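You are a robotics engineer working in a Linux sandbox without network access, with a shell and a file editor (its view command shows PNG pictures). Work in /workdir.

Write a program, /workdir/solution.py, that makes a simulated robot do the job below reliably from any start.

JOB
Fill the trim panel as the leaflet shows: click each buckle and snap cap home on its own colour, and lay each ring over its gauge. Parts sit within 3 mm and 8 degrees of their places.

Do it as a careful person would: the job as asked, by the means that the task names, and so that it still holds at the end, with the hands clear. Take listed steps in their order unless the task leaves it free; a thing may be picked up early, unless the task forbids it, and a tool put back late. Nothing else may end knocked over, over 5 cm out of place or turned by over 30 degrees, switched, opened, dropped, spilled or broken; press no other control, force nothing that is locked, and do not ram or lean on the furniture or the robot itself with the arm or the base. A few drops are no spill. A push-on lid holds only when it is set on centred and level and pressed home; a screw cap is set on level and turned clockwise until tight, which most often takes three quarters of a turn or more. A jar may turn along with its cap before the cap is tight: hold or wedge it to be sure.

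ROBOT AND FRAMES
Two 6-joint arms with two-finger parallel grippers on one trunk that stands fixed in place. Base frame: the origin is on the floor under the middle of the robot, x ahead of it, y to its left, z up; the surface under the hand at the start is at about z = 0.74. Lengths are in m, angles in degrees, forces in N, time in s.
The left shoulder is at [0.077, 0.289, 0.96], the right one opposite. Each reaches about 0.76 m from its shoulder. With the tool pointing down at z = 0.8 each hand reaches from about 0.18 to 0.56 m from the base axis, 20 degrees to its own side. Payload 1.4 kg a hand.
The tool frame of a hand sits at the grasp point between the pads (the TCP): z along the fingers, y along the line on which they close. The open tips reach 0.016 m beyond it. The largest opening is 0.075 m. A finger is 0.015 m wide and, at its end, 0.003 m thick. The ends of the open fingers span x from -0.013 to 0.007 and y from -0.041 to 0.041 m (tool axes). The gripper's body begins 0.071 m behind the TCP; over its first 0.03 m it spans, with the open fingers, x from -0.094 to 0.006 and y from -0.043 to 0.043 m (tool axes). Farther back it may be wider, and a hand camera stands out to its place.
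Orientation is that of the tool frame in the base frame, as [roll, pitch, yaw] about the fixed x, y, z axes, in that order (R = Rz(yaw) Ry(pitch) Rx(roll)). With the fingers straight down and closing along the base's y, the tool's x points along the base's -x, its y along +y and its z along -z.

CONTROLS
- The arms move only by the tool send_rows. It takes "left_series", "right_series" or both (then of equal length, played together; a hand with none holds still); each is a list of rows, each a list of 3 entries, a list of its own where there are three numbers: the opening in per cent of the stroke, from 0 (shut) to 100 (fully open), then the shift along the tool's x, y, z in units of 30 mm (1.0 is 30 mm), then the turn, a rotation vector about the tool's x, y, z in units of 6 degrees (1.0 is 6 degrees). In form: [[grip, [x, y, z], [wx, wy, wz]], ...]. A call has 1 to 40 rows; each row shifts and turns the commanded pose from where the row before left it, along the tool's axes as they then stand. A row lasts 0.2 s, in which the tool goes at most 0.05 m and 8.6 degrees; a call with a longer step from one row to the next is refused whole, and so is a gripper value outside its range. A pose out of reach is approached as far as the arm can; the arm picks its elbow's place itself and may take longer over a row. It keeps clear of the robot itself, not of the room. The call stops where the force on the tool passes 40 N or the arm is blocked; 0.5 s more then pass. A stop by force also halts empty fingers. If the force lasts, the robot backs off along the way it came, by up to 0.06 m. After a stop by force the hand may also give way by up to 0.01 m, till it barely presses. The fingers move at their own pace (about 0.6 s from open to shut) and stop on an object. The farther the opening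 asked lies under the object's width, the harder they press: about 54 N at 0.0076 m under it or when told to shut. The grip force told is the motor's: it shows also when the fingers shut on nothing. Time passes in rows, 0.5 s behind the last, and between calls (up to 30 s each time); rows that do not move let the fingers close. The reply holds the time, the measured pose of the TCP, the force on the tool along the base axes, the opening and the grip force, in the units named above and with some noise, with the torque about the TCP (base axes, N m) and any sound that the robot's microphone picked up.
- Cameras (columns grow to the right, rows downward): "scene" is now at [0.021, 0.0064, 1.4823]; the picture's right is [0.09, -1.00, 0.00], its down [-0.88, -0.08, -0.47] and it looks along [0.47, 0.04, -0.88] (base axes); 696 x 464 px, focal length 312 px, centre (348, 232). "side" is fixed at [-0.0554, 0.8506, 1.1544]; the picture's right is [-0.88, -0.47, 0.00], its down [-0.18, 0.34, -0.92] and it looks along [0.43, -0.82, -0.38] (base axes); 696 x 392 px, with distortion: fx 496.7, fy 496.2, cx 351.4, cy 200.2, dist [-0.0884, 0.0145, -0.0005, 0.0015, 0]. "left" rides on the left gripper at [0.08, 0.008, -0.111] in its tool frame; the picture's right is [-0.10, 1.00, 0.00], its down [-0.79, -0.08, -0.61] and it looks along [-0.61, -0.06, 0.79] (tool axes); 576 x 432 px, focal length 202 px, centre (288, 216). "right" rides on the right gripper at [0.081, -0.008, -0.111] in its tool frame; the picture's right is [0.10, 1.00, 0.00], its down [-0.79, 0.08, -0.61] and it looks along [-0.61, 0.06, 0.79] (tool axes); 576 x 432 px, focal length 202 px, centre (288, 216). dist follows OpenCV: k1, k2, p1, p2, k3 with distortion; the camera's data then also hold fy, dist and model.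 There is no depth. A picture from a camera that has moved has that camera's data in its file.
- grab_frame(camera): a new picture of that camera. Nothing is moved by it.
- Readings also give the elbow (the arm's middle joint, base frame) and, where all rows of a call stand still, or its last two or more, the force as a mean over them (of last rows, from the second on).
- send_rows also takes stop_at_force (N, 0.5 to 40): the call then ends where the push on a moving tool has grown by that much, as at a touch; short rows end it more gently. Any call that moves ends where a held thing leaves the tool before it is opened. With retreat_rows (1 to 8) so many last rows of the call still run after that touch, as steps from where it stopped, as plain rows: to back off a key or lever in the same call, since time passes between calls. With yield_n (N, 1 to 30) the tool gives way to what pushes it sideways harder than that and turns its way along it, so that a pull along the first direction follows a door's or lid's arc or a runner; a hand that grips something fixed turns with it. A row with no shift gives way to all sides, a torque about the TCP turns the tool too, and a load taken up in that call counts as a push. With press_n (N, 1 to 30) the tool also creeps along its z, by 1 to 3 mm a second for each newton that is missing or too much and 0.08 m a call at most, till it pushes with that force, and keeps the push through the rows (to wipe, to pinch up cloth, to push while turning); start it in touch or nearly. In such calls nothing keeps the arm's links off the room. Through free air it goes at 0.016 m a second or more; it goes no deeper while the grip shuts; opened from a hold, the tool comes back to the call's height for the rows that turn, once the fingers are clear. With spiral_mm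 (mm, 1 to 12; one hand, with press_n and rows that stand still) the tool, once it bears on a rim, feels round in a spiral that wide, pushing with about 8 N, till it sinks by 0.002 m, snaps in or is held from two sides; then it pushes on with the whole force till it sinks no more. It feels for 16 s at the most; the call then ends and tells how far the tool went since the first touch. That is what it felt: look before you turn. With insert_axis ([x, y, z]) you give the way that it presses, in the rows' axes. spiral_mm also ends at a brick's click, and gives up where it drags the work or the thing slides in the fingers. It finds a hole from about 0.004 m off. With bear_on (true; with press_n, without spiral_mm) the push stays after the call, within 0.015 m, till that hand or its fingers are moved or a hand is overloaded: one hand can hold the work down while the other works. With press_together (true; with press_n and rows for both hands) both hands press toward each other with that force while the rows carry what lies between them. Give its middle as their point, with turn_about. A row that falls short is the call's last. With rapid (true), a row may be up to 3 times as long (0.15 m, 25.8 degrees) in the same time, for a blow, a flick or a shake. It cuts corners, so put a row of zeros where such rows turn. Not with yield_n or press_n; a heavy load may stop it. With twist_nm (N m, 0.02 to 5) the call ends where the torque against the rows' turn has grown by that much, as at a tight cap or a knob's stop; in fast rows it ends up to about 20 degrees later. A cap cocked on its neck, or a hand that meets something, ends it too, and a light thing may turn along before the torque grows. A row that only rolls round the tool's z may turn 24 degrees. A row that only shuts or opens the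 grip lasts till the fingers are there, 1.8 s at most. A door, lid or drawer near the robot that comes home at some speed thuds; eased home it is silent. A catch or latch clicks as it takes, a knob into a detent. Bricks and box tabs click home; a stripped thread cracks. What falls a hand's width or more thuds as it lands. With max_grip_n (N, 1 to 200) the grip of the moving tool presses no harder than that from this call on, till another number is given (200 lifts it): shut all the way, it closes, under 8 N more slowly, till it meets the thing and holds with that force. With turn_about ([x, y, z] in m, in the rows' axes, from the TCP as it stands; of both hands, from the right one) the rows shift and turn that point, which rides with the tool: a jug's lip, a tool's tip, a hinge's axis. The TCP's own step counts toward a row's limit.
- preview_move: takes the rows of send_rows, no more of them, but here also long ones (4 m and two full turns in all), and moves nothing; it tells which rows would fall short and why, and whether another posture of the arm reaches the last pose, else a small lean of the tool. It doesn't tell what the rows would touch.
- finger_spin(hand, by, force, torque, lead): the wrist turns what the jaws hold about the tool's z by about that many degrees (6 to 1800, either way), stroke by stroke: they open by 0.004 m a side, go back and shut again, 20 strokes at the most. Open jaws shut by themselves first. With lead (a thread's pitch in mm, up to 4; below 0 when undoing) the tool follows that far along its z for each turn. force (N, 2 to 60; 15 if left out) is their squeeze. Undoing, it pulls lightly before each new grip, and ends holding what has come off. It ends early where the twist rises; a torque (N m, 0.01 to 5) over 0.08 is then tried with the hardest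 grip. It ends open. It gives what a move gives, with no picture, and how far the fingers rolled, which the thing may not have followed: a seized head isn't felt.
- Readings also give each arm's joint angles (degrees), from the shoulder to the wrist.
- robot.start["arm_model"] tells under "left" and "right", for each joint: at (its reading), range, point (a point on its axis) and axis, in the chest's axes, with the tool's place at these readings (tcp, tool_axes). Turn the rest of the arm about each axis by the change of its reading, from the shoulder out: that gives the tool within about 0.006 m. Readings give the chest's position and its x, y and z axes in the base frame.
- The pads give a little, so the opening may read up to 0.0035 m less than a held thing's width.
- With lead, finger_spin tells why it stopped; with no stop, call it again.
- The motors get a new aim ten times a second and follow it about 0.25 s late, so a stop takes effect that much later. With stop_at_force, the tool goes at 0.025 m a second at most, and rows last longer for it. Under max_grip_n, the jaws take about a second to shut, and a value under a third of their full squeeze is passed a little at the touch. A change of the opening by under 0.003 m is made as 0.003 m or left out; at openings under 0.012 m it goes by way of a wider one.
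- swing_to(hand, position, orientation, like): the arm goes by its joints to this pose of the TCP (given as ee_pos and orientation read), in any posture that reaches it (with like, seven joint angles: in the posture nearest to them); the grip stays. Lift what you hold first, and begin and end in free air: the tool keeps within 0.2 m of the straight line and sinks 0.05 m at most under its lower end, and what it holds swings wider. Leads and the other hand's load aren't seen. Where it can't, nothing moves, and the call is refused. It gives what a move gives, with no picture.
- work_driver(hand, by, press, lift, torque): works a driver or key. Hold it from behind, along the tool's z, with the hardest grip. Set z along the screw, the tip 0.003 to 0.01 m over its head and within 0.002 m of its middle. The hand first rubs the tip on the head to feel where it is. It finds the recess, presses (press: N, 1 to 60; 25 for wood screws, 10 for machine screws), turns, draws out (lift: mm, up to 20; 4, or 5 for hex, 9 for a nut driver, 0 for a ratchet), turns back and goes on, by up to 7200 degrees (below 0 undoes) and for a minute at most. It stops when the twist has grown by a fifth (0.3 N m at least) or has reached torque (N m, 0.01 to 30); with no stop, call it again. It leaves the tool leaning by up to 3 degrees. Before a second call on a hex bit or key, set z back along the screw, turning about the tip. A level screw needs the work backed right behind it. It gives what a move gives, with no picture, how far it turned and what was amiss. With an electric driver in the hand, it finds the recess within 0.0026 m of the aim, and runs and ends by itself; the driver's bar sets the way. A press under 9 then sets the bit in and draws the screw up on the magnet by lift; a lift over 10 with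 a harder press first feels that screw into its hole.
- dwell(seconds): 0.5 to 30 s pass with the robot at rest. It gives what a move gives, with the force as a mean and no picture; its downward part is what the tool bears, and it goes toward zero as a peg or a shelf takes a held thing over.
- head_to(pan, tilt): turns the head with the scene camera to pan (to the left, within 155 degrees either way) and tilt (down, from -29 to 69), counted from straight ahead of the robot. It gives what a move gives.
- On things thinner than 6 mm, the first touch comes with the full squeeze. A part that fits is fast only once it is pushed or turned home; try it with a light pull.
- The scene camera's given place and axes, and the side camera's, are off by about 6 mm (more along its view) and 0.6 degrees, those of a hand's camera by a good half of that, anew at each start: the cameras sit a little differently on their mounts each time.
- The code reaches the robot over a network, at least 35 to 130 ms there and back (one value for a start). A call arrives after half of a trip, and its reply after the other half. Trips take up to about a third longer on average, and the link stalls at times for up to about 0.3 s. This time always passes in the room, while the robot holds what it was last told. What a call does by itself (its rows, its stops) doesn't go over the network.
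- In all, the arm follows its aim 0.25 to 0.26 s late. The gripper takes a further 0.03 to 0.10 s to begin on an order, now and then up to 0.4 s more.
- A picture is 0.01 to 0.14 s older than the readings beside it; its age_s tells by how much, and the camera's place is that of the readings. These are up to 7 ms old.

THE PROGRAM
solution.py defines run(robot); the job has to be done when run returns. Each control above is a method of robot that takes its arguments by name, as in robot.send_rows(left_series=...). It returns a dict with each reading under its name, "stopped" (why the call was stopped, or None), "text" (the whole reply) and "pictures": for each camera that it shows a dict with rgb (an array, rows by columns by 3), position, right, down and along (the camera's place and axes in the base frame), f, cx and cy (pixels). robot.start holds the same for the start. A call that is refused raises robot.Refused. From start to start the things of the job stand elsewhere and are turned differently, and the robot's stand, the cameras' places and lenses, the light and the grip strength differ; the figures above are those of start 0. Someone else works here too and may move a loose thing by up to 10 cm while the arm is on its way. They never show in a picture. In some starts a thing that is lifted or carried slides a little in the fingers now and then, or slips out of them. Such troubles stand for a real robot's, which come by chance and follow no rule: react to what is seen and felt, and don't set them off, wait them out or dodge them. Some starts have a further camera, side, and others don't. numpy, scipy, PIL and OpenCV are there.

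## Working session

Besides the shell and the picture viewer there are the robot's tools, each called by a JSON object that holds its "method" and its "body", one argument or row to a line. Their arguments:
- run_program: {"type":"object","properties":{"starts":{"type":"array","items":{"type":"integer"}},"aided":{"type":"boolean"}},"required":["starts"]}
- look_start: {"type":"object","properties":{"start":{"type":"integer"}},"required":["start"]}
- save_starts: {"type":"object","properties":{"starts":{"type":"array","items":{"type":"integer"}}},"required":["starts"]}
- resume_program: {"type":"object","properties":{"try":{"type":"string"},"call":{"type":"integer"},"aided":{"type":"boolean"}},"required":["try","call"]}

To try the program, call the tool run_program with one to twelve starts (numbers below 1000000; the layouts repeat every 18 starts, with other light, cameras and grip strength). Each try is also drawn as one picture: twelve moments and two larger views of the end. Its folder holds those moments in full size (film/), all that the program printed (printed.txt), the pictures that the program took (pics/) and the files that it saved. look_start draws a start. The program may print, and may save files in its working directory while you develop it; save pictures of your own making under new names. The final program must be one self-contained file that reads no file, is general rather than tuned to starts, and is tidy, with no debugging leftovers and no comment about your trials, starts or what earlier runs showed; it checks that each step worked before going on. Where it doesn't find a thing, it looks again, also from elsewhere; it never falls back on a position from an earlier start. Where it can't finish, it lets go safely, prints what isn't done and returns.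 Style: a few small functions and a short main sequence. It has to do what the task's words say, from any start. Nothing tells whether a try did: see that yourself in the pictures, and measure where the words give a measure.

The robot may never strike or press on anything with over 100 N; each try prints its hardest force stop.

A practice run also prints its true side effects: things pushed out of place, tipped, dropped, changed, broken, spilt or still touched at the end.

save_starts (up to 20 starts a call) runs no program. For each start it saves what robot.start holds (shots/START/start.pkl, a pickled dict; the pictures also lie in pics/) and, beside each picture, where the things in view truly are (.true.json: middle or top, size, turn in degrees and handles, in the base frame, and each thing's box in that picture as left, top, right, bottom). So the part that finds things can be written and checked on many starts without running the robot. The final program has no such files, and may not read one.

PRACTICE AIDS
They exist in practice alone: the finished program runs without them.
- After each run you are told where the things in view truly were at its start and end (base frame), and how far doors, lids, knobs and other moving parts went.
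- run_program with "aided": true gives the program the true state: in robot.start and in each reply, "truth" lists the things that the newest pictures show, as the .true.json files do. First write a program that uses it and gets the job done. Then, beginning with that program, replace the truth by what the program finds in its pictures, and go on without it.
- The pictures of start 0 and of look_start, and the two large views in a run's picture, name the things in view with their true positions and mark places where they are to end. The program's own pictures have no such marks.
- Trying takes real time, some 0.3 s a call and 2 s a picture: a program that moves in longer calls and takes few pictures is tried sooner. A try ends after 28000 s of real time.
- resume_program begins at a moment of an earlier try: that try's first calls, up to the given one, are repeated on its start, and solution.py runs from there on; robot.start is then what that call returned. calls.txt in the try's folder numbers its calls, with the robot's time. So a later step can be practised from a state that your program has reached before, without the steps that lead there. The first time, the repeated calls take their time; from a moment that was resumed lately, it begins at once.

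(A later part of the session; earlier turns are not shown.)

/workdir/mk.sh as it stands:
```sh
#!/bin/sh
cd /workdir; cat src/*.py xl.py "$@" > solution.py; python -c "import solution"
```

```bash
cd /workdir; cat src/f_skills.py; cat xl.py
```

```text
# ---------------------------------------------------------------- skills

def loosely(part, mm, degrees, dz=0.5, tilt=0.3):
    """The doubt about a part that lies on a known level."""
    return doubt(mm, mm, dz, tilt, tilt, degrees if part.period > 15 else 0.01)


def locate(cell, part):
    """Find the part with the head camera, then from nearby with a hand's. Tells whether it was found."""
    found = cell.candidates(cell.scene, part, TABLE, 2)
    if not found or len(part.mirages) > 3:
        part.mirages.clear()
        return False
    part.pose = found[0][1]
    hand, (x, y) = min(cell.hands, key=lambda hand: hand.distance(part.pose)), part.pose[:2, 3]
    back = spin(z=hand.bearing(part.pose))[:2, 0] * max(min(50, x - hand.base[0, 3] - 240), hand.distance(part.pose) - 600)
    hand.opening = 75
    hand.travel(hand.vantage(shift(*(x, y) - back, 65)), 55)
    view, seen = cell.look(hand, part), []
    for score, T in cell.candidates(view, part, (x - 150, x + 150, y - 150, y + 150), 1.5)[:4]:
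        pose, _, share = align(view, part.model, inv(view.pose) @ T, loosely(part, 4, 6, 2))
        if share / part.clarity > max(0.72, 1.1 - score):
            seen.append((score + share, level(view.pose @ pose, T[2, 3])))
    if seen:
        pose = max(seen, key=lambda s: s[0])[1]
        part.pose = level(hand.sight(view, part.model, pose, loosely(part, 3, 3))[0], pose[2, 3])
    else:
        part.mirages.append((x, y, 15))
    return bool(seen)


def reach(cell, hand, part, tool):
    """Bring the tool over its place on the part, by sight. Tells whether the part is still there."""
    z = part.pose[2, 3]
    slack, enough = (loosely(part, 3, 4, 3, 5), 0.4) if part.ajar else (loosely(part, 3, 3), 0.6)
    part.ajar = False
    if not hand.travel(hand.joints(part.pose @ tool), z + part.height + 9):
        return False
    for _ in range(3):
        pose, share = hand.sight(cell.look(hand, part), part.model, part.pose, slack)
        if share < enough * part.clarity:
            return False
        part.pose = level(pose, z)
        if hand.steer(inv(tool), part.pose, 1.0):
            break
    return True


def pick(cell, hand, part, grasp):
    """Take the part. Tells whether it is in the hand."""
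    hand.opening = grasp.width + 15
    if not reach(cell, hand, part, grasp.tool):
        return False
    hand.lower(max(part.pose[2, 3] + part.tip, TABLE_Z))
    hand.steer(inv(grasp.tool), part.pose, 1.0)
    hand.grip(0)
    astray = untwist(inv(grasp.tool) @ inv(part.pose) @ hand.pose())
    hand.held = twist(astray * (-1, 0, -1, 0, -1, 0)) @ inv(grasp.tool)
    if abs(hand.width - grasp.width + 1.5) > 3.5:
        let_go(hand)
    return hand.held is not None


def let_go(hand, z=CARRY_Z):
    hand.relax()
    hand.grip(max(hand.width + 14, 35))
    hand.held = None
    hand.lift(z)


def drag(cell, hand, part):
    """Draw a part that lies too far for a grasp nearer, the fingertips hooked over it: on its side the hand reaches farther."""
    bearing = hand.bearing(part.pose)
    tips = shift(*part.pose[:3, 3]) @ spin(z=bearing) @ shift(part.hook, 0, part.height - 1)
    tilts = np.arange(42, 62, 2)
    tools = np.array([tips @ facing(0, tilt) @ spin(z=90 * hand.outward) @ shift(*-np.array(TIP)) for tilt in tilts])
    hand.opening = 0
    if reach(cell, hand, part, inv(part.pose) @ tools[np.argmin(hand.strain(tools) + tilts)]):
        ways = np.concatenate([arc(length, bearing + 145, bearing + 215) for length in range(15, 80, 5)])
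        lines = part.pose[:2, 3] + ways[:, None] * np.linspace(0, 1, 13)[:, None]
        room = cell.room(part, lines)
        tight = np.maximum(0, np.minimum(room[:, :1], part.radius + 8) - room).max(1)
        far = np.maximum(norm(lines[:, -1] - hand.base[:2, 3], axis=1), 650)
        hand.lower(part.pose[2, 3] + 2)
        hand.slide(shift(*ways[np.argmin(far + 3 * tight + 0.1 * norm(ways, axis=1))]) @ hand.pose(), (0, 0, -3))
    hand.lift(CARRY_Z)


def put_down(cell, hand, part, rest=None):
    """Set the part on the table: at this rest, or else at the easiest one."""
    if rest is None:
        rests, cramped = cell.rests(part)
        rests = rests[:, None] @ part.alike
        cost = hand.strain(rests @ inv(hand.held)) + cramped[:, None] + norm(rests - hand.pose(), axis=(2, 3)) / 100
        rest = rests[np.unravel_index(cost.argmin(), cost.shape)]
    for _ in range(2):
        if hand.holding() and hand.travel(hand.joints(rest @ inv(hand.held)), TABLE_Z + 14):
            hand.steer(hand.held, rest, 2.5)
            hand.lower(TABLE_Z - 6)
            break
    let_go(hand)


def inspect_hold(cell, hand, part, taken):
    """See how the part, taken at this pose of the tool's frame, sits in the fingers now."""
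    view, slack = cell.look(hand, part), doubt(2.5, 1, 1, 1, 3, 4 if part.period > 15 else 0.01)
    best, hand.held = 0.5 * part.clarity, taken
    for scale in (1, 10):
        if best < 0.7 * part.clarity:
            pose, _, share = align(view, part.model, inv(hand.mount()) @ taken, scale * slack)
            if share > best + 0.01 * scale:
                best, hand.held = share, hand.mount() @ pose


def off_goal(hand, goal):
    return untwist(inv(goal) @ hand.pose() @ hand.held)


def line_up(cell, hand, part, goal, z, tolerance):
    """Carry the part to z above the goal and line it up, by sight. Tells whether it is there, and level."""
    taken, tool = hand.held, goal @ inv(hand.held)
    if hand.strain(tool) > TOO_HARD + 20 or not hand.travel(hand.joints(tool), goal[2, 3] + part.tip + z):
        return False
    for _ in range(5):
        inspect_hold(cell, hand, part, taken)
        if not hand.holding() or norm(off_goal(hand, goal)[3:5]) > 7:
            return False
        if hand.steer(hand.held, goal, tolerance):
            break
    return True


def in_socket(hand, goal):
    return all(abs(off_goal(hand, goal)[:3] + (10, 0, 0)) < (15, 6, 6))


def click_buckle(cell, hand, part, goal):
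    """Slide the tongue in, swaying and with its prongs raised, and push it home. Tells whether it stays in its socket."""
    if not in_socket(hand, goal):
        start = goal @ shift(-31, 0, 0.5) @ spin(y=-2.2)
        if not line_up(cell, hand, part, start, 9, 0.6):
            return False
        hand.lower(hand.height(hand.landing(hand.held, start)))
        hand.steer(hand.held, start, 0.6)
    for push in (1.2, 2.0):
        if off_goal(hand, goal)[0] < -7:
            hand.slide(goal @ shift(x=-6) @ spin(y=-1.1) @ inv(hand.held), (push, 0, -0.5), 2.2)
    if all(abs(off_goal(hand, goal)[:3] + (3, 0, 0)) < (6, 3.5, 3)):
        hand.press((1, 0, -0.08), (20, 25, 30, 35))
    for pull in (0.5, 2, 5):
        if not hand.clicked and in_socket(hand, goal):
            hand.slide(goal @ shift(x=-33) @ inv(hand.held), (-pull, 0, 0), pull / 2)
    return hand.clicked or in_socket(hand, goal)


def snap_cap(cell, hand, part, goal):
    """Set the cap on its stud and push it home."""
    if not line_up(cell, hand, part, goal @ shift(z=4), 7, 0.4):
        return False
    hand.lower(goal[2, 3])
    if off_goal(hand, goal)[2] > 3.3:
        hand.rub(2, 2)
    return off_goal(hand, goal)[2] < 3.3 and hand.press((0, 0, -1), (12, 19, 25, 31)) or hand.clicked


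def lay_ring(cell, hand, part, goal):
    """Lower the ring over its gauge till the fingertips are on the panel."""
    if not line_up(cell, hand, part, goal @ shift(z=2.5), 10, 0.4):
        return False
    hand.lower(-3)
    if hand.height() > 1.5:
        hand.rub(1.5, 2)
    return hand.height() < 2.5


def lies_home(cell, hand, part):
    """Whether the part is seen flat in its place."""
    view = cell.look(hand, part)
    pose, _, share = align(view, part.model, inv(view.pose) @ part.goal, doubt(3, 3, 1, 4, 4, 4))
    off = untwist(inv(part.goal) @ view.pose @ pose)
    return share > 0.5 and norm(off[:2]) < 2.8 and norm(off[3:5]) < 4.5 and (abs(off[5]) < 7.5 or part.period == 15)


# ---------------------------------------------------------------- the job

FITTING = {Tongue: click_buckle, Cap: snap_cap, Ring: lay_ring}


def fit(cell, hand, part, goal):
    """Put the held part in its place and let go of it there."""
    hand.clicked = False
    for _ in range(4):
        if hand.holding() and FITTING[type(part)](cell, hand, part, goal):
            part.pose = level(hand.pose() @ hand.held, 0)
            let_go(hand, CARRY_Z if hand.clicked else 70)
            part.done = hand.clicked or lies_home(cell, hand, part)
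            part.ajar = not part.done
            return


def advance(cell, part):
    """Bring the part one move nearer to its place, and leave the hand empty."""
    move = plan(cell, part)
    hand = move.hand
    cell.park(but=hand)
    if move.start is None:
        return drag(cell, hand, part)
    part.pose = move.start
    if pick(cell, hand, part, move.grasp) and move.final:
        fit(cell, hand, part, move.end)
    if hand.held is not None:
        put_down(cell, hand, part, None if move.final else move.end)


def work_on(cell, part, tries):
    for number in range(tries):
        if not part.done and cell.survey(number // 2) and (part.ajar or locate(cell, part)):
            advance(cell, part)


def run(robot):
    cell = Cell(robot)
    if cell.survey():
        for hand in cell.hands:
            cell.calibrate(hand)
        for kind in (Tongue, Cap, Ring):
            for tries in (6, 10):
                for part in cell.parts:
                    if isinstance(part, kind):
                        work_on(cell, part, tries)
    cell.park()
    missing = [part.name for part in cell.parts if not part.done]
    print("Not done: " + ", ".join(missing) if missing else "All parts are in their places.")

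import pickle,time,copy,os
np.set_printoptions(precision=1,suppress=True,linewidth=200)
LOG=[]; MOVES=[]; CELL=[None]
import builtins
def print(*a,**k):
    with open('out.txt','a') as f: builtins.print(*a,file=f)
if not os.environ.get('XL_FILE') and os.getcwd()=='/workdir': print=builtins.print
def note(*a): print('   ',*[('%.2f'%x if isinstance(x,float) else x) for x in a])
_look=Hand.look; _send=Hand.send; _learn=Hand.learn
TC='blue red white green black yellow'.split(); CC='yellow green red black blue'.split()
def look(self,tag=None):
    pic={}
    grab=self.robot.grab_frame
    class R:
        def grab_frame(s,**k): r=grab(**k); pic.update(r['pictures'][k['camera']]); pic['truth']=r.get('truth'); return r
    robot=self.robot; self.robot=R(); v=_look(self); self.robot=robot
    LOG.append(dict(pic=pic,side=self.side,q=v.q,pose=v.pose,mount=self.mount(),width=self.width,tag=tag,state=self.state,cov=self.cov,base=self.base,given=self.given_mount,aim=self.aim,qr=self.q,held=self.held,play=self.play,fits=[],aligns=[],call=robot.n))
    v.log=LOG[-1]; return v
def send(self,aims,*a,**k):
    q0=self.q; r=_send(self,aims,*a,**k); MOVES.append(dict(side=self.side,aim=np.array(aims[-1]),q0=q0,q=self.q,n=len(aims),reply={k:v for k,v in self.reply.items() if k not in('pictures','truth')},pose=self.pose(),nlog=len(LOG),call=self.robot.n))
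    if not r: note('STOPPED',self.robot.n,self.reply['stopped'][:110])
    if 'out of reach' in self.reply['text']: note('SHORT',self.robot.n,[l for l in self.reply['text'].split('\n') if 'out of reach' in l][0][55:150])
    h=self.reply.get('heard')
    if h and 'snap' not in str(h): note('HEARD',h)
    return r
def learn(self,view,model,*a,**k):
    b=self.pose(); pose,share=_learn(self,view,model,*a,**k); view.log['fits'].append((model is PANEL,pose,share,untwist(inv(b)@self.pose()))); view.log['pose']=view.pose; return pose,share
Hand.look=look; Hand.send=send; Hand.learn=learn
_align=align
def align(view,model,T,cov,*a,**k):
    r=_align(view,model,T,cov,*a,**k)
    if hasattr(view,'log') and model is not PANEL: view.log['aligns'].append((T,cov,r[0],r[2]))
    return r
def force(h): return np.array(h.reply.get(h.side+'_mean force',h.reply[h.side+'_wrist_force']))
class Counting:
    def __init__(s,robot): s.r=robot; s.start=robot.start; s.Refused=robot.Refused; s.n=0
    def __getattr__(s,k):
        f=getattr(s.r,k)
        def call(**a): s.n+=1; return f(**a)
        return call
def checkpoint(cell,label,**more):
    r=cell.robot; sc=cell.scene
    hands=[{**h.__dict__,'robot':None,'reply':{k:v for k,v in h.reply.items() if k!='pictures'}} for h in cell.hands]
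    st=dict(panel=cell.panel,scene={**sc.__dict__,'image':sc.image.astype(np.float16)},hands=hands,parts=[dict(pose=p.pose,done=p.done,ajar=p.ajar,mirages=p.mirages) for p in cell.parts],more=more)
    pickle.dump(st,open('ck%04d.pkl'%r.n,'wb'))
def restore(robot,run,n):
    st=pickle.load(open('/workdir/runs/%s/ck%04d.pkl'%(run,n),'rb')); cell=Cell.__new__(Cell); cell.panel=st['panel']; cell.robot=robot; robot.n=n
    cell.scene=View.__new__(View); cell.scene.__dict__.update(st['scene']); cell.scene.image=cell.scene.image.astype(np.float32); cell.hands=[Hand.__new__(Hand) for _ in 'lr']
    for h,d in zip(cell.hands,st['hands']): h.__dict__.update(d); h.robot=robot
    cell.parts=[*map(Tongue, SOCKETS), *map(Cap, STUDS), *map(Ring, GAUGES)]
    for p,d in zip(cell.parts,st['parts']): p.__dict__.update(d)
    return cell
def shares(n0): return ' '.join('%d:%s/%s'%(i,'%d'%(100*LOG[i]['fits'][0][2]) if LOG[i]['fits'] else '',','.join('%d'%(100*a[3]) for a in LOG[i]['aligns'])) for i in range(n0,len(LOG)))
def flat(T): return np.r_[T[:3,3],heading(T)]
def tiltof(T): return np.degrees(np.arccos(-T[2,2]))
def truth(cell,part,P):
    ts=[t for t in (LOG[-1]['pic']['truth'] or []) if part.name.split()[1][:3] in t['name']]
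    if not ts: return ''
    t=min(ts,key=lambda x:norm(1000*np.array(x['centre'])[:2]-(cell.panel@P)[:2,3])); return 'T%s y%s t%s'%([round(1000*c) for c in t['centre']],t['yaw'],t['tilt'])
def wrap(name,after,before=None):
    f=globals()[name]
    def g(*a,**k):
        n0=len(LOG); b=before(*a) if before else None; r=f(*a,**k); after(r,n0,b,*a); return r
    globals()[name]=g
_cand=Cell.candidates; SCORES=[]
def cand(self,*a): r=_cand(self,*a); SCORES.append('/'.join('%d'%(100*s) for s,_ in r[:3])); return r
Cell.candidates=cand
def _b(cell,part): checkpoint(cell,part.name); print('==',part.name,'call',cell.robot.n)
def _b2(cell,part):
    if part.ajar: _b(cell,part); note('AJAR')
wrap('locate',lambda r,n0,b,cell,part: note('locate',r,flat(part.pose) if part.pose is not None else None,shares(n0),*SCORES[-2:]),_b)
wrap('plan',lambda m,n0,b,cell,part: note('plan',m.hand.side,'cost %.0f tilt %.0f'%(m.cost,tiltof(m.grasp.tool)),'DRAG' if m.start is None else 'final' if m.final else flat(m.end)),_b2)
wrap('pick',lambda r,n0,b,cell,hand,part,grasp: note('pick',r,'w %.1f/%.1f'%(hand.width,grasp.width),untwist(grasp.tool@hand.held) if r else '',shares(n0)))
wrap('line_up',lambda r,n0,b,cell,hand,part,goal,z,tol: note('lined',r,'w %.1f'%hand.width,'slip',untwist(inv(b)@hand.held),'aim',untwist(inv(goal)@hand.pose(hand.raised(hand.q,hand.height(hand.landing(hand.held,goal))))@hand.held),shares(n0),truth(cell,part,goal)),lambda cell,hand,*a:hand.held)
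GOAL=[None]
_fit=fit
def fit(cell,hand,part,goal):
    GOAL[0]=goal; _fit(cell,hand,part,goal); GOAL[0]=None
def offs(h): return (off_goal(h,GOAL[0]),'tip %.1f'%h.height()) if GOAL[0] is not None and h.held is not None else ()
def mwrap(name):
    f=getattr(Hand,name)
    def g(h,*a):
        r=f(h,*a)
        if offs(h): note(name,*offs(h))
        return r
    setattr(Hand,name,g)
for _n in ('lower','slide','rub'): mwrap(_n)
wrap('lies_home',lambda r,n0,b,cell,hand,part: note('home',r,untwist(inv(part.goal)@LOG[-1]['pose']@LOG[-1]['aligns'][-1][2]),shares(n0),truth(cell,part,part.goal)))
wrap('drag',lambda r,n0,b,cell,hand,part: note('dragged from',flat(part.pose),shares(n0)))
wrap('put_down',lambda r,n0,b,cell,hand,part,*a: note('put',flat(hand.pose())))
_press=Hand.press
def press(self,*a):
    n=self.robot.n; r=_press(self,*a); note('press',r,self.robot.n-n,*offs(self)); return r
Hand.press=press
_run=run
def logged(f,robot):
    robot=Counting(robot)
    try: f(robot)
    finally: pickle.dump((None,LOG,MOVES),open('log.pkl','wb'))
def run(robot):
    logged(_run,robot); builtins.print(open('out.txt').read().split('\n')[-2])
def restore_call(robot,run,n):
    cks=sorted(int(f[2:6]) for f in os.listdir('/workdir/runs/'+run) if f.startswith('ck')); cell=restore(robot,run,max(c for c in cks if c<=n)); robot.n=n
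    _,L,M=pickle.load(open('/workdir/runs/%s/log.pkl'%run,'rb'))
    for h in cell.hands:
        ms=[m for m in M if m['call']<=n and m['side']==h.side]; ls=[l for l in L if l['call']<=n and l['side']==h.side]
        l=ls[-1]; h.state,h.cov,h.play,h.aim=l['state'],l['cov'],l['play'],ms[-1]['aim']; h.read(ms[-1]['reply'])
        if l['held'] is not None and h.width<60 and l is [x for x in L if x['call']<=n][-1]: h.held=l['mount']@l['aligns'][-1][2]; h.opening=0; h.adrift=False
    return cell
```

View /workdir/start0/pics/000_scene.png

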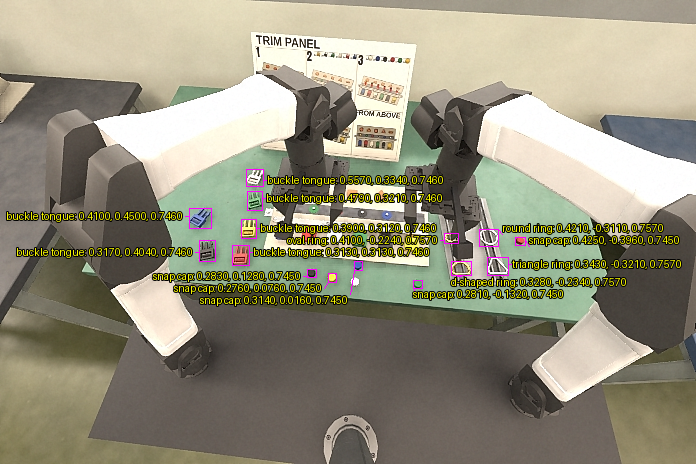

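```bash
cd /workdir; ls; ls runs runs/031* | head -80; cat su.py bl.py vp.py vq.py vm.py vb.py; nproc; free -g
```

```text
T0.pkl
T1.pkl
ba.py
ba2.py
ba3.py
bl.py
cams.pkl
d1.py
d2.py
d3.py
e1.py
e2.py
e3.py
e4.py
fing.py
k1.py
kc.py
kc2.py
kc3.py
kin.py
ks.py
lib0.py
mk.sh
old
pics
pl.py
pm.py
pm2.py
pm3.py
prof.py
re1.py
re2.py
reach.py
rect.py
ringset.pkl
rs.py
runs
sc.py
sc2.py
sc3.py
shots
solution.py
src
start0
su.py
t.py
t1.py
t2.py
v
vb.py
vis0.py
vl.py
vm.py
vp.py
vq.py
x1.py
x10.py
x11.py
x12.py
x13.py
x13a.py
x2.py
x3.py
x4.py
x5.py
x6.py
x7.py
x8.py
x9.py
xf.py
xl.py
xlib.py
z.py
zz.py
runs:
002_start1
003_start0
004_start0
005_start13
006_start0
007_start0
008_start0
008_start1
009_start0
010_start0
011_start0
012_start0
012_start15
012_start6
013_start0
014_start1
014_start13
014_start14
014_start16
014_start2
014_start25
014_start29
014_start5
014_start8
014_start9
015_start0
016_start0
017_start0
018_start0
018_start1
019_start0
020_start0
021_start0
022_start0
023_start0
024_start0
025_start0
026_start0
027_start1
027_start13
027_start8
028_start1
029_start0
029_start1
029_start13
029_start8
030_start0
030_start1
030_start13
030_start15
030_start8
030_start9
031_start36
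031_start37
031_start38
031_start39
031_start40
031_start41
031_start42
031_start44
031_start45
031_start49
031_start51
031_start52
032_start37
033_start37
034_start37
035_start37
036_start41

runs/031_start36:
calls.txt
ck0026.pkl
ck0086.pkl
ck0120.pkl
ck0146.pkl
ck0169.pkl
ck0215.pkl
ck0265.pkl
import sys,glob,re
# per part: calls, attempts
for d in sorted(glob.glob('runs/%s_start*'%sys.argv[1]),key=lambda d:int(d.split('start')[1])):
    t=open(d+'/out.txt').read(); bl=t.split('== ')[1:]; P={}
    calls=[int(b.split('\n')[0].split()[-1]) for b in bl]; calls.append(len(open(d+'/calls.txt').readlines()))
    for b,c0,c1 in zip(bl,calls,calls[1:]):
        n=''.join(w[:k] for w,k in zip(b.split()[:2],(3,1))); 
        code='x' if 'locate False' in b else 'D' if 'DRAG' in b else 'p' if 'pick False' in b else 'r' if ' final' not in b else 'F'*b.count('lined True')+'f'*b.count('lined False')+'s'*('lined' not in b)+'h'*('home False' in b)+'!'*b.count('STOPPED')+'v'*('put ' in b)
        P.setdefault(n,[]).append(('A' if 'AJAR' in b else '')+code)
    print(d.split('start')[1],calls[-1],' '.join('%s:%s'%(k,','.join(v)) for k,v in P.items() if v not in(['F'],['r','F'])))
import sys
# bl.py RUN name [first last]
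t=open('runs/%s/out.txt'%sys.argv[1]).read().split('== ')[1:]
b=[x for x in t if x.startswith(sys.argv[2])]; s=slice(*map(int,sys.argv[3:])) if len(sys.argv)>3 else slice(None)
for x in b[s]: print('\n'.join(' '.join(l.split())[:210].replace('[ ','[') for l in x.rstrip().split('\n')))
from solution import *
import sys
# vp.py RUN "[idx]" part-index [zoom]  : crop round last align (or whole picture if zoom=0)
_,L,M=pickle.load(open('runs/%s/log.pkl'%sys.argv[1],'rb')); parts=[*map(Tongue, SOCKETS), *map(Cap, STUDS), *map(Ring, GAUGES)]
ims=[]; Z=int(sys.argv[3]) if len(sys.argv)>3 else 0
for it in eval(sys.argv[2]):
    i,p,k=(list(it)+[-1])[:3] if isinstance(it,tuple) else (it,None,-1)
    l=L[i]; im=l['pic']['rgb'][...,::-1].copy(); v=View(l['pic'],l['pose'])
    if Z and l['aligns']:
        T=l['aligns'][k][2]; c=v.pixels(T[:3,3]); h=int(180/Z); c=np.clip(c,h,np.array([576,432])-h).astype(int)
        a=cv2.resize(im[c[1]-h:c[1]+h,c[0]-h:c[0]+h],(360,360),interpolation=cv2.INTER_CUBIC); b=a.copy()
        if p is not None:
            for u in silhouette(v,parts[p].model,T)[1]: cv2.circle(b,tuple(np.round((u-c+h+.5)*180/h-.5).astype(int)),1,(255,0,255),-1)
        im=np.vstack([a,b])
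    cv2.putText(im,str(i),(4,18),0,.6,(255,255,0),2); ims.append(im)
n=min(5 if Z else 3,len(ims)); ims+=[ims[0]*0]*(-len(ims)%n); cv2.imwrite('v/a.png',np.vstack([np.hstack(ims[i:i+n]) for i in range(0,len(ims),n)]))
from solution import *
import sys
# whole picture with panel model overlay
_,L,M=pickle.load(open('runs/%s/log.pkl'%sys.argv[1],'rb')); out=[]; parts=[*map(Tongue, SOCKETS), *map(Cap, STUDS), *map(Ring, GAUGES)]
for it in eval(sys.argv[2]):
    i,p=it if isinstance(it,tuple) else (it,None)
    l=L[i]; v=View(l['pic'],l['pose']); im=cv2.resize(l['pic']['rgb'][:300,:,::-1],None,fx=2.5,fy=2.5,interpolation=cv2.INTER_CUBIC)
    for m,T,c in [(PANEL,inv(l['pose']),(255,0,255))]+([(parts[p].model,l['aligns'][-1][2],(0,255,255))] if p is not None else []):
        for u in silhouette(v,m,T)[1]:
            if abs(u).max()<2000: cv2.circle(im,tuple(np.round((u+.5)*2.5-.5).astype(int)),1,c,-1)
    cv2.putText(im,str(i),(4,18),0,.6,(255,255,0),2); out.append(im)
cv2.imwrite('v/a.png',np.vstack(out))
from solution import *
import sys
_,L,M=pickle.load(open('runs/%s/log.pkl'%sys.argv[1],'rb')); a,b=int(sys.argv[2]),int(sys.argv[3])
f=lambda v:' '.join('%6.2f'%x for x in v)
for m in M:
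    if a<=m['nlog']<=b: print(m['nlog'],'n%-2d'%m['n'],'dq',f(m['q']-m['q0']),'| lag',f(m['aim']-m['q']),'| tip',' '.join('%.1f'%x for x in apply(m['pose'],TIP)),'w%.0f'%(1000*m['reply'][m['side']+'_width']))
print(m['q'])
from solution import *
import sys
# held part's pose per move relative to goal
_,L,M=pickle.load(open('runs/%s/log.pkl'%sys.argv[1],'rb')); a,b,p=map(int,sys.argv[2:5])
parts=[*map(Tongue, SOCKETS), *map(Cap, STUDS), *map(Ring, GAUGES)]; part=parts[p]
f=lambda v:' '.join('%5.1f'%x for x in v)
for m in M:
    if a<=m['call']<=b:
        l=L[m['nlog']-1]
        if l['held'] is None: continue
        held=l['mount']@l['aligns'][-1][2]
        o=min((untwist(inv(part.goal@A)@m['pose']@held) for A in part.alike),key=lambda v:abs(v[5]))
        print(m['call'],m['nlog'],'n%-2d'%m['n'],'off',f(o),'| lag',f(m['aim']-m['q']),'| tipz %.1f'%apply(m['pose'],TIP)[2],'w%.1f'%(1000*m['reply'][m['side']+'_width']),'F',f(m['reply'][m['side']+'_wrist_force']))
2
               total        used        free      shared  buff/cache   available
Mem:               3           0           3           0           0           3
Swap:              0           0           0
```

```bash
cd /workdir; cat x13.py; cat runs/036_start41/out.txt | head -30; cat runs/035_start37/out.txt | head; echo; cat rs.py; cat re1.py; cat pl.py; python su.py 031
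```

```text
def tr(h,kind,P):
    h.look(); ts=[t for t in LOG[-1]['pic']['truth'] if kind in t['name']]
    t=min(ts,key=lambda x:norm(1000*np.array(x['centre'])[:2]-P[:2])); return t['centre'],t['yaw'],t['tilt']
def probe(robot,run,n,hi,pi,direction,forces):
    cell=restore_call(robot,run,n); h=cell.hands[hi]; part=cell.parts[pi]; P=(cell.panel@part.goal)[:3,3]; kind=part.name.split()[1]
    goal=min((part.goal@A for A in part.alike),key=lambda g:abs(off_goal(h,g)[5])); h.clicked=False
    q=h.q.copy(); builtins.print('start',off_goal(h,goal),tr(h,kind,P),force(h))
    for f in forces:
        h.send([q+h.give(q,f*np.array(direction))],3)
        builtins.print(f,off_goal(h,goal),tr(h,kind,P),force(h),h.clicked,h.aim-h.q,(h.reply['stopped'] or '')[:60],h.width,len(LOG)-1)
        if h.clicked: break
    STOPPED 93 stopped in row 4 (left hand): the arm was blocked; the commanded pose is now the measured one
    STOPPED 95 stopped in row 7 (left hand): the arm was blocked (hand on something outside); the commanded pose is now the m
    press False 1
    press True 1

# ring samples with truth -> ringset.pkl
from solution import *
names=dict(round='round ring',D='d-shaped ring',square='square ring',triangle='triangle ring',oval='oval ring')
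def panel_truth(L):
    best=None
    for l in L[::-1]:
        ts=[t for t in (l['pic'].get('truth') or []) if t['name']=='snap cap' and abs(t['centre'][2]-0.756)<0.0011]
        if len(ts)==5:
            P=1000*np.array(sorted([t['centre'][:2] for t in ts],key=lambda p:-p[1])); d=np.polyfit(P[:,1],P[:,0],1)
            yaw=-np.degrees(np.arctan(d[0])); return shift(*P.mean(0),748)@spin(z=yaw)@shift(-18.4,-66.1*0.5)
if __name__=='__main__':
  S=[]
  for run in sys.argv[1:] if 0 else __import__('sys').argv[1:]:
    _,L,M=pickle.load(open('runs/%s/log.pkl'%run,'rb')); P=panel_truth(L); print(run,flat(P))
    rings={s:Ring(s) for s in GAUGES}; first=[i for i,l in enumerate(L) if len([t for t in l['pic']['truth'] or [] if t['name']=='snap cap' and abs(t['centre'][2]-0.756)<0.0011])==5][0]
    for i,l in enumerate(L):
        if i<first+5 or not l['aligns'] or not l['fits']: continue
        E=l['pose']@l['aligns'][-1][2]
        for s,n in names.items():
            for t in l['pic']['truth']:
                if t['name']==n:
                    c=apply(inv(P),1000*np.array(t['centre']))
                    if norm(c[:2]-E[:2,3])<12 and l['fits'][0][2]>0.7:
                        S.append(dict(run=run,i=i,shape=s,c=c,yaw=t['yaw']+90-heading(P),tilt=t['tilt'],l=l,E=E))
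  pickle.dump(S,open('ringset.pkl','wb')); print(len(S))
  for s in S[::6]: print(s['run'],s['i'],s['shape'],s['c'],'%.0f'%s['yaw'],s['tilt'],flat(s['E']),s['l']['held'] is not None)
from solution import *
import solution as so, collections
S=pickle.load(open('ringset.pkl','rb'))
def true_pose(s):
    z=s['c'][2]-2.8
    if s['l']['held'] is None: z=min((6.5,-8,0),key=lambda v:abs(v-z))
    return shift(*s['c'][:2],z)@spin(z=s['yaw'])@shift(-dict(triangle=4.3).get(s['shape'],0))
def view_of(s):
    l=s['l']; v=View(l['pic'],l['pose'])
    for line in finger_lines(l['width']): v.hide(apply(inv(l['mount']),line),3)
    v.hidden[280:,130:460]=1; return v
def dome(r=2.5,k=1.0):
    d=np.radians(np.linspace(-85,85,8)); h=np.sin(np.pi/4+d/2); hp=0.5*np.cos(np.pi/4+d/2)
    P=r*np.c_[h*np.cos(d)-hp*np.sin(d),h*np.sin(d)+hp*np.cos(d)]
    return k*P+(1-k)*r*np.c_[np.cos(d),np.sin(d)]+(0,2.5)
def model(shape,profile,paint=None,out='tray'):
    line=RING_LINES[shape]; return joined([edges(side,3.2,profile,paint or RING_PAINTS[shape],out) for side in (line,line[::-1])])
def evaluate(make,shapes,tag,offs=(0,)):
    res=collections.defaultdict(list)
    for s in S:
        if s['tilt']>1 or s['shape'] not in shapes: continue
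        if 'v' not in s: s['v']=view_of(s)
        v=s['v']; T=true_pose(s); m=make(s['shape']); held=s['l']['held'] is not None
        d=T[:3,3]-v.pose[:3,3]; el=np.degrees(np.arctan2(-d[2],norm(d[:2]))); F=spin(z=np.degrees(np.arctan2(d[1],d[0])))
        for o in offs:
            T0=shift(*(o*F[:3,0]))@T
            cov=doubt(2.5,1,1,1,3,4 if s['shape']!='round' else .01) if held else doubt(3,3,.5,.3,.3,3 if s['shape']!='round' else .01)
            A=inv(T0)@shift(*T0[:3,3])@F; cov=carried(cov,inv(A)) if held else cov
            pose,_,share=so._align(v,m,inv(v.pose)@T0,cov)
            e=F[:3,:3].T@((v.pose@pose)[:3,3]-T[:3,3]); res[(s['shape'],'held' if held else 'home' if abs(T[2,3])<.1 else 'lying','lo' if el<28 else 'hi')].append(np.r_[e,100*share])
    print(tag)
    for k in sorted(res): a=np.array(res[k]); print('   %-26s n%3d'%(' '.join(k),len(a)),'mean',a.mean(0),'sd',a.std(0)[:3])
if __name__=='__main__':
    evaluate(ring_model,GAUGES,'old')
    evaluate(lambda s:model(s,dome()),('round','D','triangle','oval'),'dome')
from sc import *
plan0=plan.__closure__[2].cell_contents
import json,sys
SC={int(n.split('start')[1])%18:g for n,g in scenes()}
PC={0:(446,50),1:(545,-109),2:(447,-42),3:(490,-7),4:(497,44),5:(540,-47),6:(598,-50),7:(500,48),8:(606,-37),9:(598,-96),10:(495,6),11:(510,-53),12:(460,41),13:(596,-61),14:(491,53),15:(600,45),16:(548,110),17:(505,58)}
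class R: pass

for n in sorted(SC) if len(sys.argv)<2 else map(int,sys.argv[1:]):
    r=R(); r.start=pickle.load(open('shots/%d/start.pkl'%n,'rb')); cell=Cell(r); g=SC[n]
    pic=g['pictures']['scene']; P=find_panel(pic); cell.panel=P; cell.scene=View(pic,inv(P)@camera_pose(pic))
    for h in cell.hands: h.base=inv(shift(*PC[n],748))@h.base
    T=names(g['truth']); out=[]; t0=time.time()
    for p in cell.parts:
        c=cell.candidates(cell.scene,p,TABLE,2); t=T.get(p.name.replace('buckle','tongue')); p.pose=c[0][1]; bad=''
        if t:
            xy=1000*np.array(t['centre'][:2])-PC[n]
            if norm(xy-p.pose[:2,3])>22: bad='!!%d'%norm(xy-p.pose[:2,3]); p.pose=shift(*xy,p.levels[0])@spin(z=t['yaw']+90)
        s=p.name[:3]+p.name.split()[1][0]+bad+':'
        for _ in range(3):
            m=plan0(cell,p)
            if m.start is None: s+='FAR%d'%m.hand.distance(p.pose); break
            s+='%s%d/%d'%(m.hand.side[0],tiltof(m.grasp.tool),m.cost)
            if m.final: break
            p.pose=m.end; s+='>(%d,%d)'%tuple(m.end[:2,3])
        out.append(s)
    print(n,'%.0fs'%(time.time()-t0),' '.join(out))
36 1155 blub:FF!!!! whib:ffff!v,ffffv,F greb:FF redc:FF! bluc:p,p,F whic:FFFF Dr:r,Fh,AFh,AFh,AFh,AF
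37 1294 whib:ffffv,F yelb:r,p,F yelc:FFFF!!!v,F blac:FFFfv,F bluc:D,D,r,F whic:f!v,p,p,x,x,x,x,x,x,x,x,x,x,x,p,x ovar:FF
38 1391 redb:FF! whib:p,ffffv,ffffv,F greb:p,F blab:x,x,x,x,x,x,x,x,x,x,x,x,x,x,x,x yelb:r,ffffv,ffffv,ffffv,ffffv,ffffv,ffffv,ffffv,ffffv,ffffv,ffffv,ffffv,ffffv,ffffv,ffffv,ffffv Dr:Fh,AF trir:p,F
39 1084 yelb:FF yelc:r,FFFFv,F Dr:r,Fh,AF squr:FFh,AF
40 925 blub:F! redb:F! whib:FF redc:FFF whic:Ffffv,F
41 1126 blub:F! redb:F! blab:r,F!! yelb:r,FF!!!! yelc:FF redc:r,FF! bluc:F! whic:ffff!!v,x,x,x,x,x,x,x,x,x,x,x,x,x,x,x Dr:r,FF!
42 1209 blub:F! greb:FF yelb:r,FF!! yelc:Ffff!v,F grec:F! blac:FF! bluc:FF! whic:F! Dr:r,FF!v,x,x,D,x,x,x,x,x,x,x,x,p,x,x
44 1568 blub:F! whib:D,ffffv,F blab:r,F!!! yelb:r,FF!!! blac:ffffv,F whic:FFF!! Dr:r,f!v,f!v,x,x,x,x,x,D,D,D,x,x,x,x,x squr:ffffv,ffff!v,x,x,x,x,x,x,x,x,x,x,x,x,x,x trir:Ffff!v,Fh,Ap,x,x,x,x,x,x,x,x,x,x,x,x,x
45 1632 whib:FF blab:r,x,x,x,x,x,x,x,x,x,x,x,x,x,x,x yelb:r,F! blac:FFFF!!!!v,FFF!! whic:D,D,x,p,x,x,x,x,x,x,x,x,x,x,x,x Dr:ffff!v,p,p,p,p,p,x
49 1231 blab:r,F! redc:D,D,r,F Dr:r,p,p,p,x,p,x,x,x,x,x,x,x,x,x,x squr:Fh,Affffv,F
51 1390 blub:p,FF! greb:D,r,F blab:FFF grec:FFFF!!!!v,F whic:FF! Dr:r,Ffff!v,F squr:r,ffffv,F trir:FF
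52 1093 whib:FFF redc:FF squr:r,FFF trir:Fh,Ap,x,x,x,x,x,x,x,x,x,x,x,x,x,x
```

```bash
cd /workdir; ./mk.sh; python bl.py 031_start41 "white cap" 0 1; python bl.py 031_start37 "white cap" 0 1; python bl.py 031_start40 "white cap" 0 2; python bl.py 031_start36 "white buckle" 0 1
```

```text
white cap call 603
locate True [-154. 74.1 -8. 0. ] 97:75/100,62,61,100 82/41/37 79/37/31
plan right cost 0 tilt 16 final
pick True w 18.6/19.5 [0. 0. 0.5 0. 0.3 0. ] 98:82/100 99:77/100 100:77/100
lined False w 18.6 slip [-16.1 -0.3 -2.5 0.1 16.9 -0. ] aim [-14.2 0. 0.7 0.3 16.5 -0.5] 101:92/75 102:92/64,64 103:94/57,77 T[563, -149, 756] y133.0 t0
lined False w 18.6 slip [-3.1 -1.7 -4.8 -0.6 17.5 0.1] aim [0. -0.2 0. -0.8 17.1 -0. ] 104:91/36,89 T[563, -149, 756] y133.0 t0
lined False w 18.6 slip [-3.1 -4.5 -3.2 4.4 14.4 -0. ] aim [-2.7 -6.1 0.4 4.1 14. -0.3] 105:64/46,67 T[563, -149, 756] y133.0 t0
lined False w 18.6 slip [0.2 0.2 -1.4 0.2 0.7 -0. ] aim [2.3 7.3 -0.4 7.7 -0.8 0.2] 106:24/60,85 107:23/64,85 108:21/65,82 109:31/53,59 T[563, -149, 756] y133.0 t0
SHORT 676 an: row 7 (row 7: joint 4 at its end (1 is at the shoulder); short by 0.014 m and 0.0 degrees)
STOPPED 677 stopped in row 3 (right hand): the force on the tool passed its limit at 40 N (the readings are from after the
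SHORT 679 an: row 2 (row 2: joint 4 at its end (1 is at the shoulder); short by 0.011 m and 1.0 degrees)
STOPPED 680 stopped in row 3 (right hand): the force on the tool passed its limit at 40 N (the readings are from after the
put [-86. -152.4 42.3 -160.2]
white cap call 851
locate True [-158.4 -137.9 -8. -0. ] 125:62/85,66,62,82 83/40/39 82/28/26
plan right cost 0 tilt 18 final
pick True w 18.8/19.5 [-0.5 0. 0.8 0. -0.1 0. ] 126:57/100 127:69/100 128:65/96
STOPPED 879 stopped in row 3 (right hand): the held thing left the tool; the commanded pose is now the measured one
lined False w 0.0 slip [-19.7 -1.4 -5.3 -0.5 19.3 -0.1] aim [-16. -1. 1. -1. 18.2 -0.2] 129:95/78 130:96/93 131:95/41,62 T[563, -199, 756] y-131.0 t0
put [27.1 -165.1 54.8 180. ]
white cap call 494
locate True [-152.1 160.6 -8. 0. ] 83:19/100,61,56,100 82/35/34 79/37/30
plan right cost 2 tilt 34 final
pick True w 18.5/19.5 [0.1 0. 1. 0. 0.1 0. ] 84:71/100 85:55/100 86:61/100
lined False w 18.5 slip [7.7 4.5 8.9 2.4 14.2 -0. ] aim [5.3 5.7 0.4 2.7 15.3 -0.3] 87:91/64,92 T[513, -49, 756] y8.0 t0
lined True w 18.5 slip [0.2 -0.3 0.4 -0.1 0.5 0. ] aim [0. 0.3 0. -0.5 0.7 -0.3] 88:75/78 89:65/73 90:71/78 T[513, -49, 756] y8.0 t0
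lower [6.5 -0.7 15.5 -0.8 -1.1 -0.3] tip 7.9
rub [6.7 -0.4 15.2 -0.8 -1.1 -0.2] tip 7.6
lined False w 18.5 slip [-10.6 -3.4 -2.4 0.4 -12.6 0. ] aim [-9.3 -0.9 0.2 0.3 -12.7 0.4] 91:72/66,92 T[513, -49, 756] y8.0 t0
lined False w 18.5 slip [4.7 5. 1.1 1.2 14.6 -0. ] aim [-1.1 4.6 0.2 1.8 15.9 -0.2] 92:90/76 93:85/41,85 T[513, -49, 756] y8.0 t0
put [-138.4 -134.9 49.5 -127.8]
white cap call 556
locate True [-151.2 -144. -8. -0. ] 94:53/96,60,78,42,96 83/35/35 82/33/30
plan right cost 0 tilt 12 final
pick True w 18.5/19.5 [1.5 0. 1. 0. -0.6 0. ] 95:82/100 96:77/100 97:81/100
lined True w 18.5 slip [0.3 -0. -0. -0. 0.3 -0. ] aim [-0.1 -0.4 -0. -0.4 0.7 0.3] 98:85/92 99:75/85 100:83/92 101:81/85 T[513, -49, 756] y8.0 t0
lower [-1.3 -0.1 -0.1 -0.4 1.1 0.4] tip 3.5
press True 0 [-1.3 -0.1 -0.1 -0.4 1.1 0.4] tip 3.5
white buckle call 120
locate True [112.2 284.9 -8. -8.9] 23:88/96,45,25,13,96 68/47/36 63/42/24
plan left cost 3 tilt 30 final
pick True w 35.2/35.6 [1. 0. 0.7 0. -0.3 0. ] 24:56/86 25:60/86 26:60/85
lined False w 35.2 slip [0. 0. 0. 0. 0. 0.] aim [271.2 254.6 315.4 6.3 -34.2 -8.6] T[362, 149, 754] y-90.0 t90
lined False w 35.2 slip [0. 0. 0. 0. 0. 0.] aim [271.2 254.6 315.4 6.3 -34.2 -8.6] T[362, 149, 754] y-90.0 t90
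lined False w 35.2 slip [0. 0. 0. 0. 0. 0.] aim [271.2 254.6 315.4 6.3 -34.2 -8.6] T[362, 149, 754] y-90.0 t90
lined False w 35.2 slip [0. 0. 0. 0. 0. 0.] aim [271.2 254.6 315.4 6.3 -34.2 -8.6] T[362, 149, 754] y-90.0 t90
STOPPED 139 stopped in row 2 (left hand): the force on the tool passed its limit at 40 N (the readings are from after the
put [88.7 301.6 51.7 179.2]
```

```bash
cd /workdir; python vp.py 031_start41 "[(100,11),(101,11,0),(102,11,0),(103,11,0),(104,11,0)]" 6; cp v/a.png v/b.png; python vp.py 031_start37 "[(128,11),(129,11,0),(130,11,0),(131,11,0)]" 6; python -c "
import cv2,numpy as np
a=cv2.imread('v/a.png');b=cv2.imread('v/b.png');a=np.pad(a,((0,0),(0,b.shape[1]-a.shape[1]),(0,0)));cv2.imwrite('v/a.png',np.vstack([b[360:],a[360:]]))"
```

```text
(no output)
```

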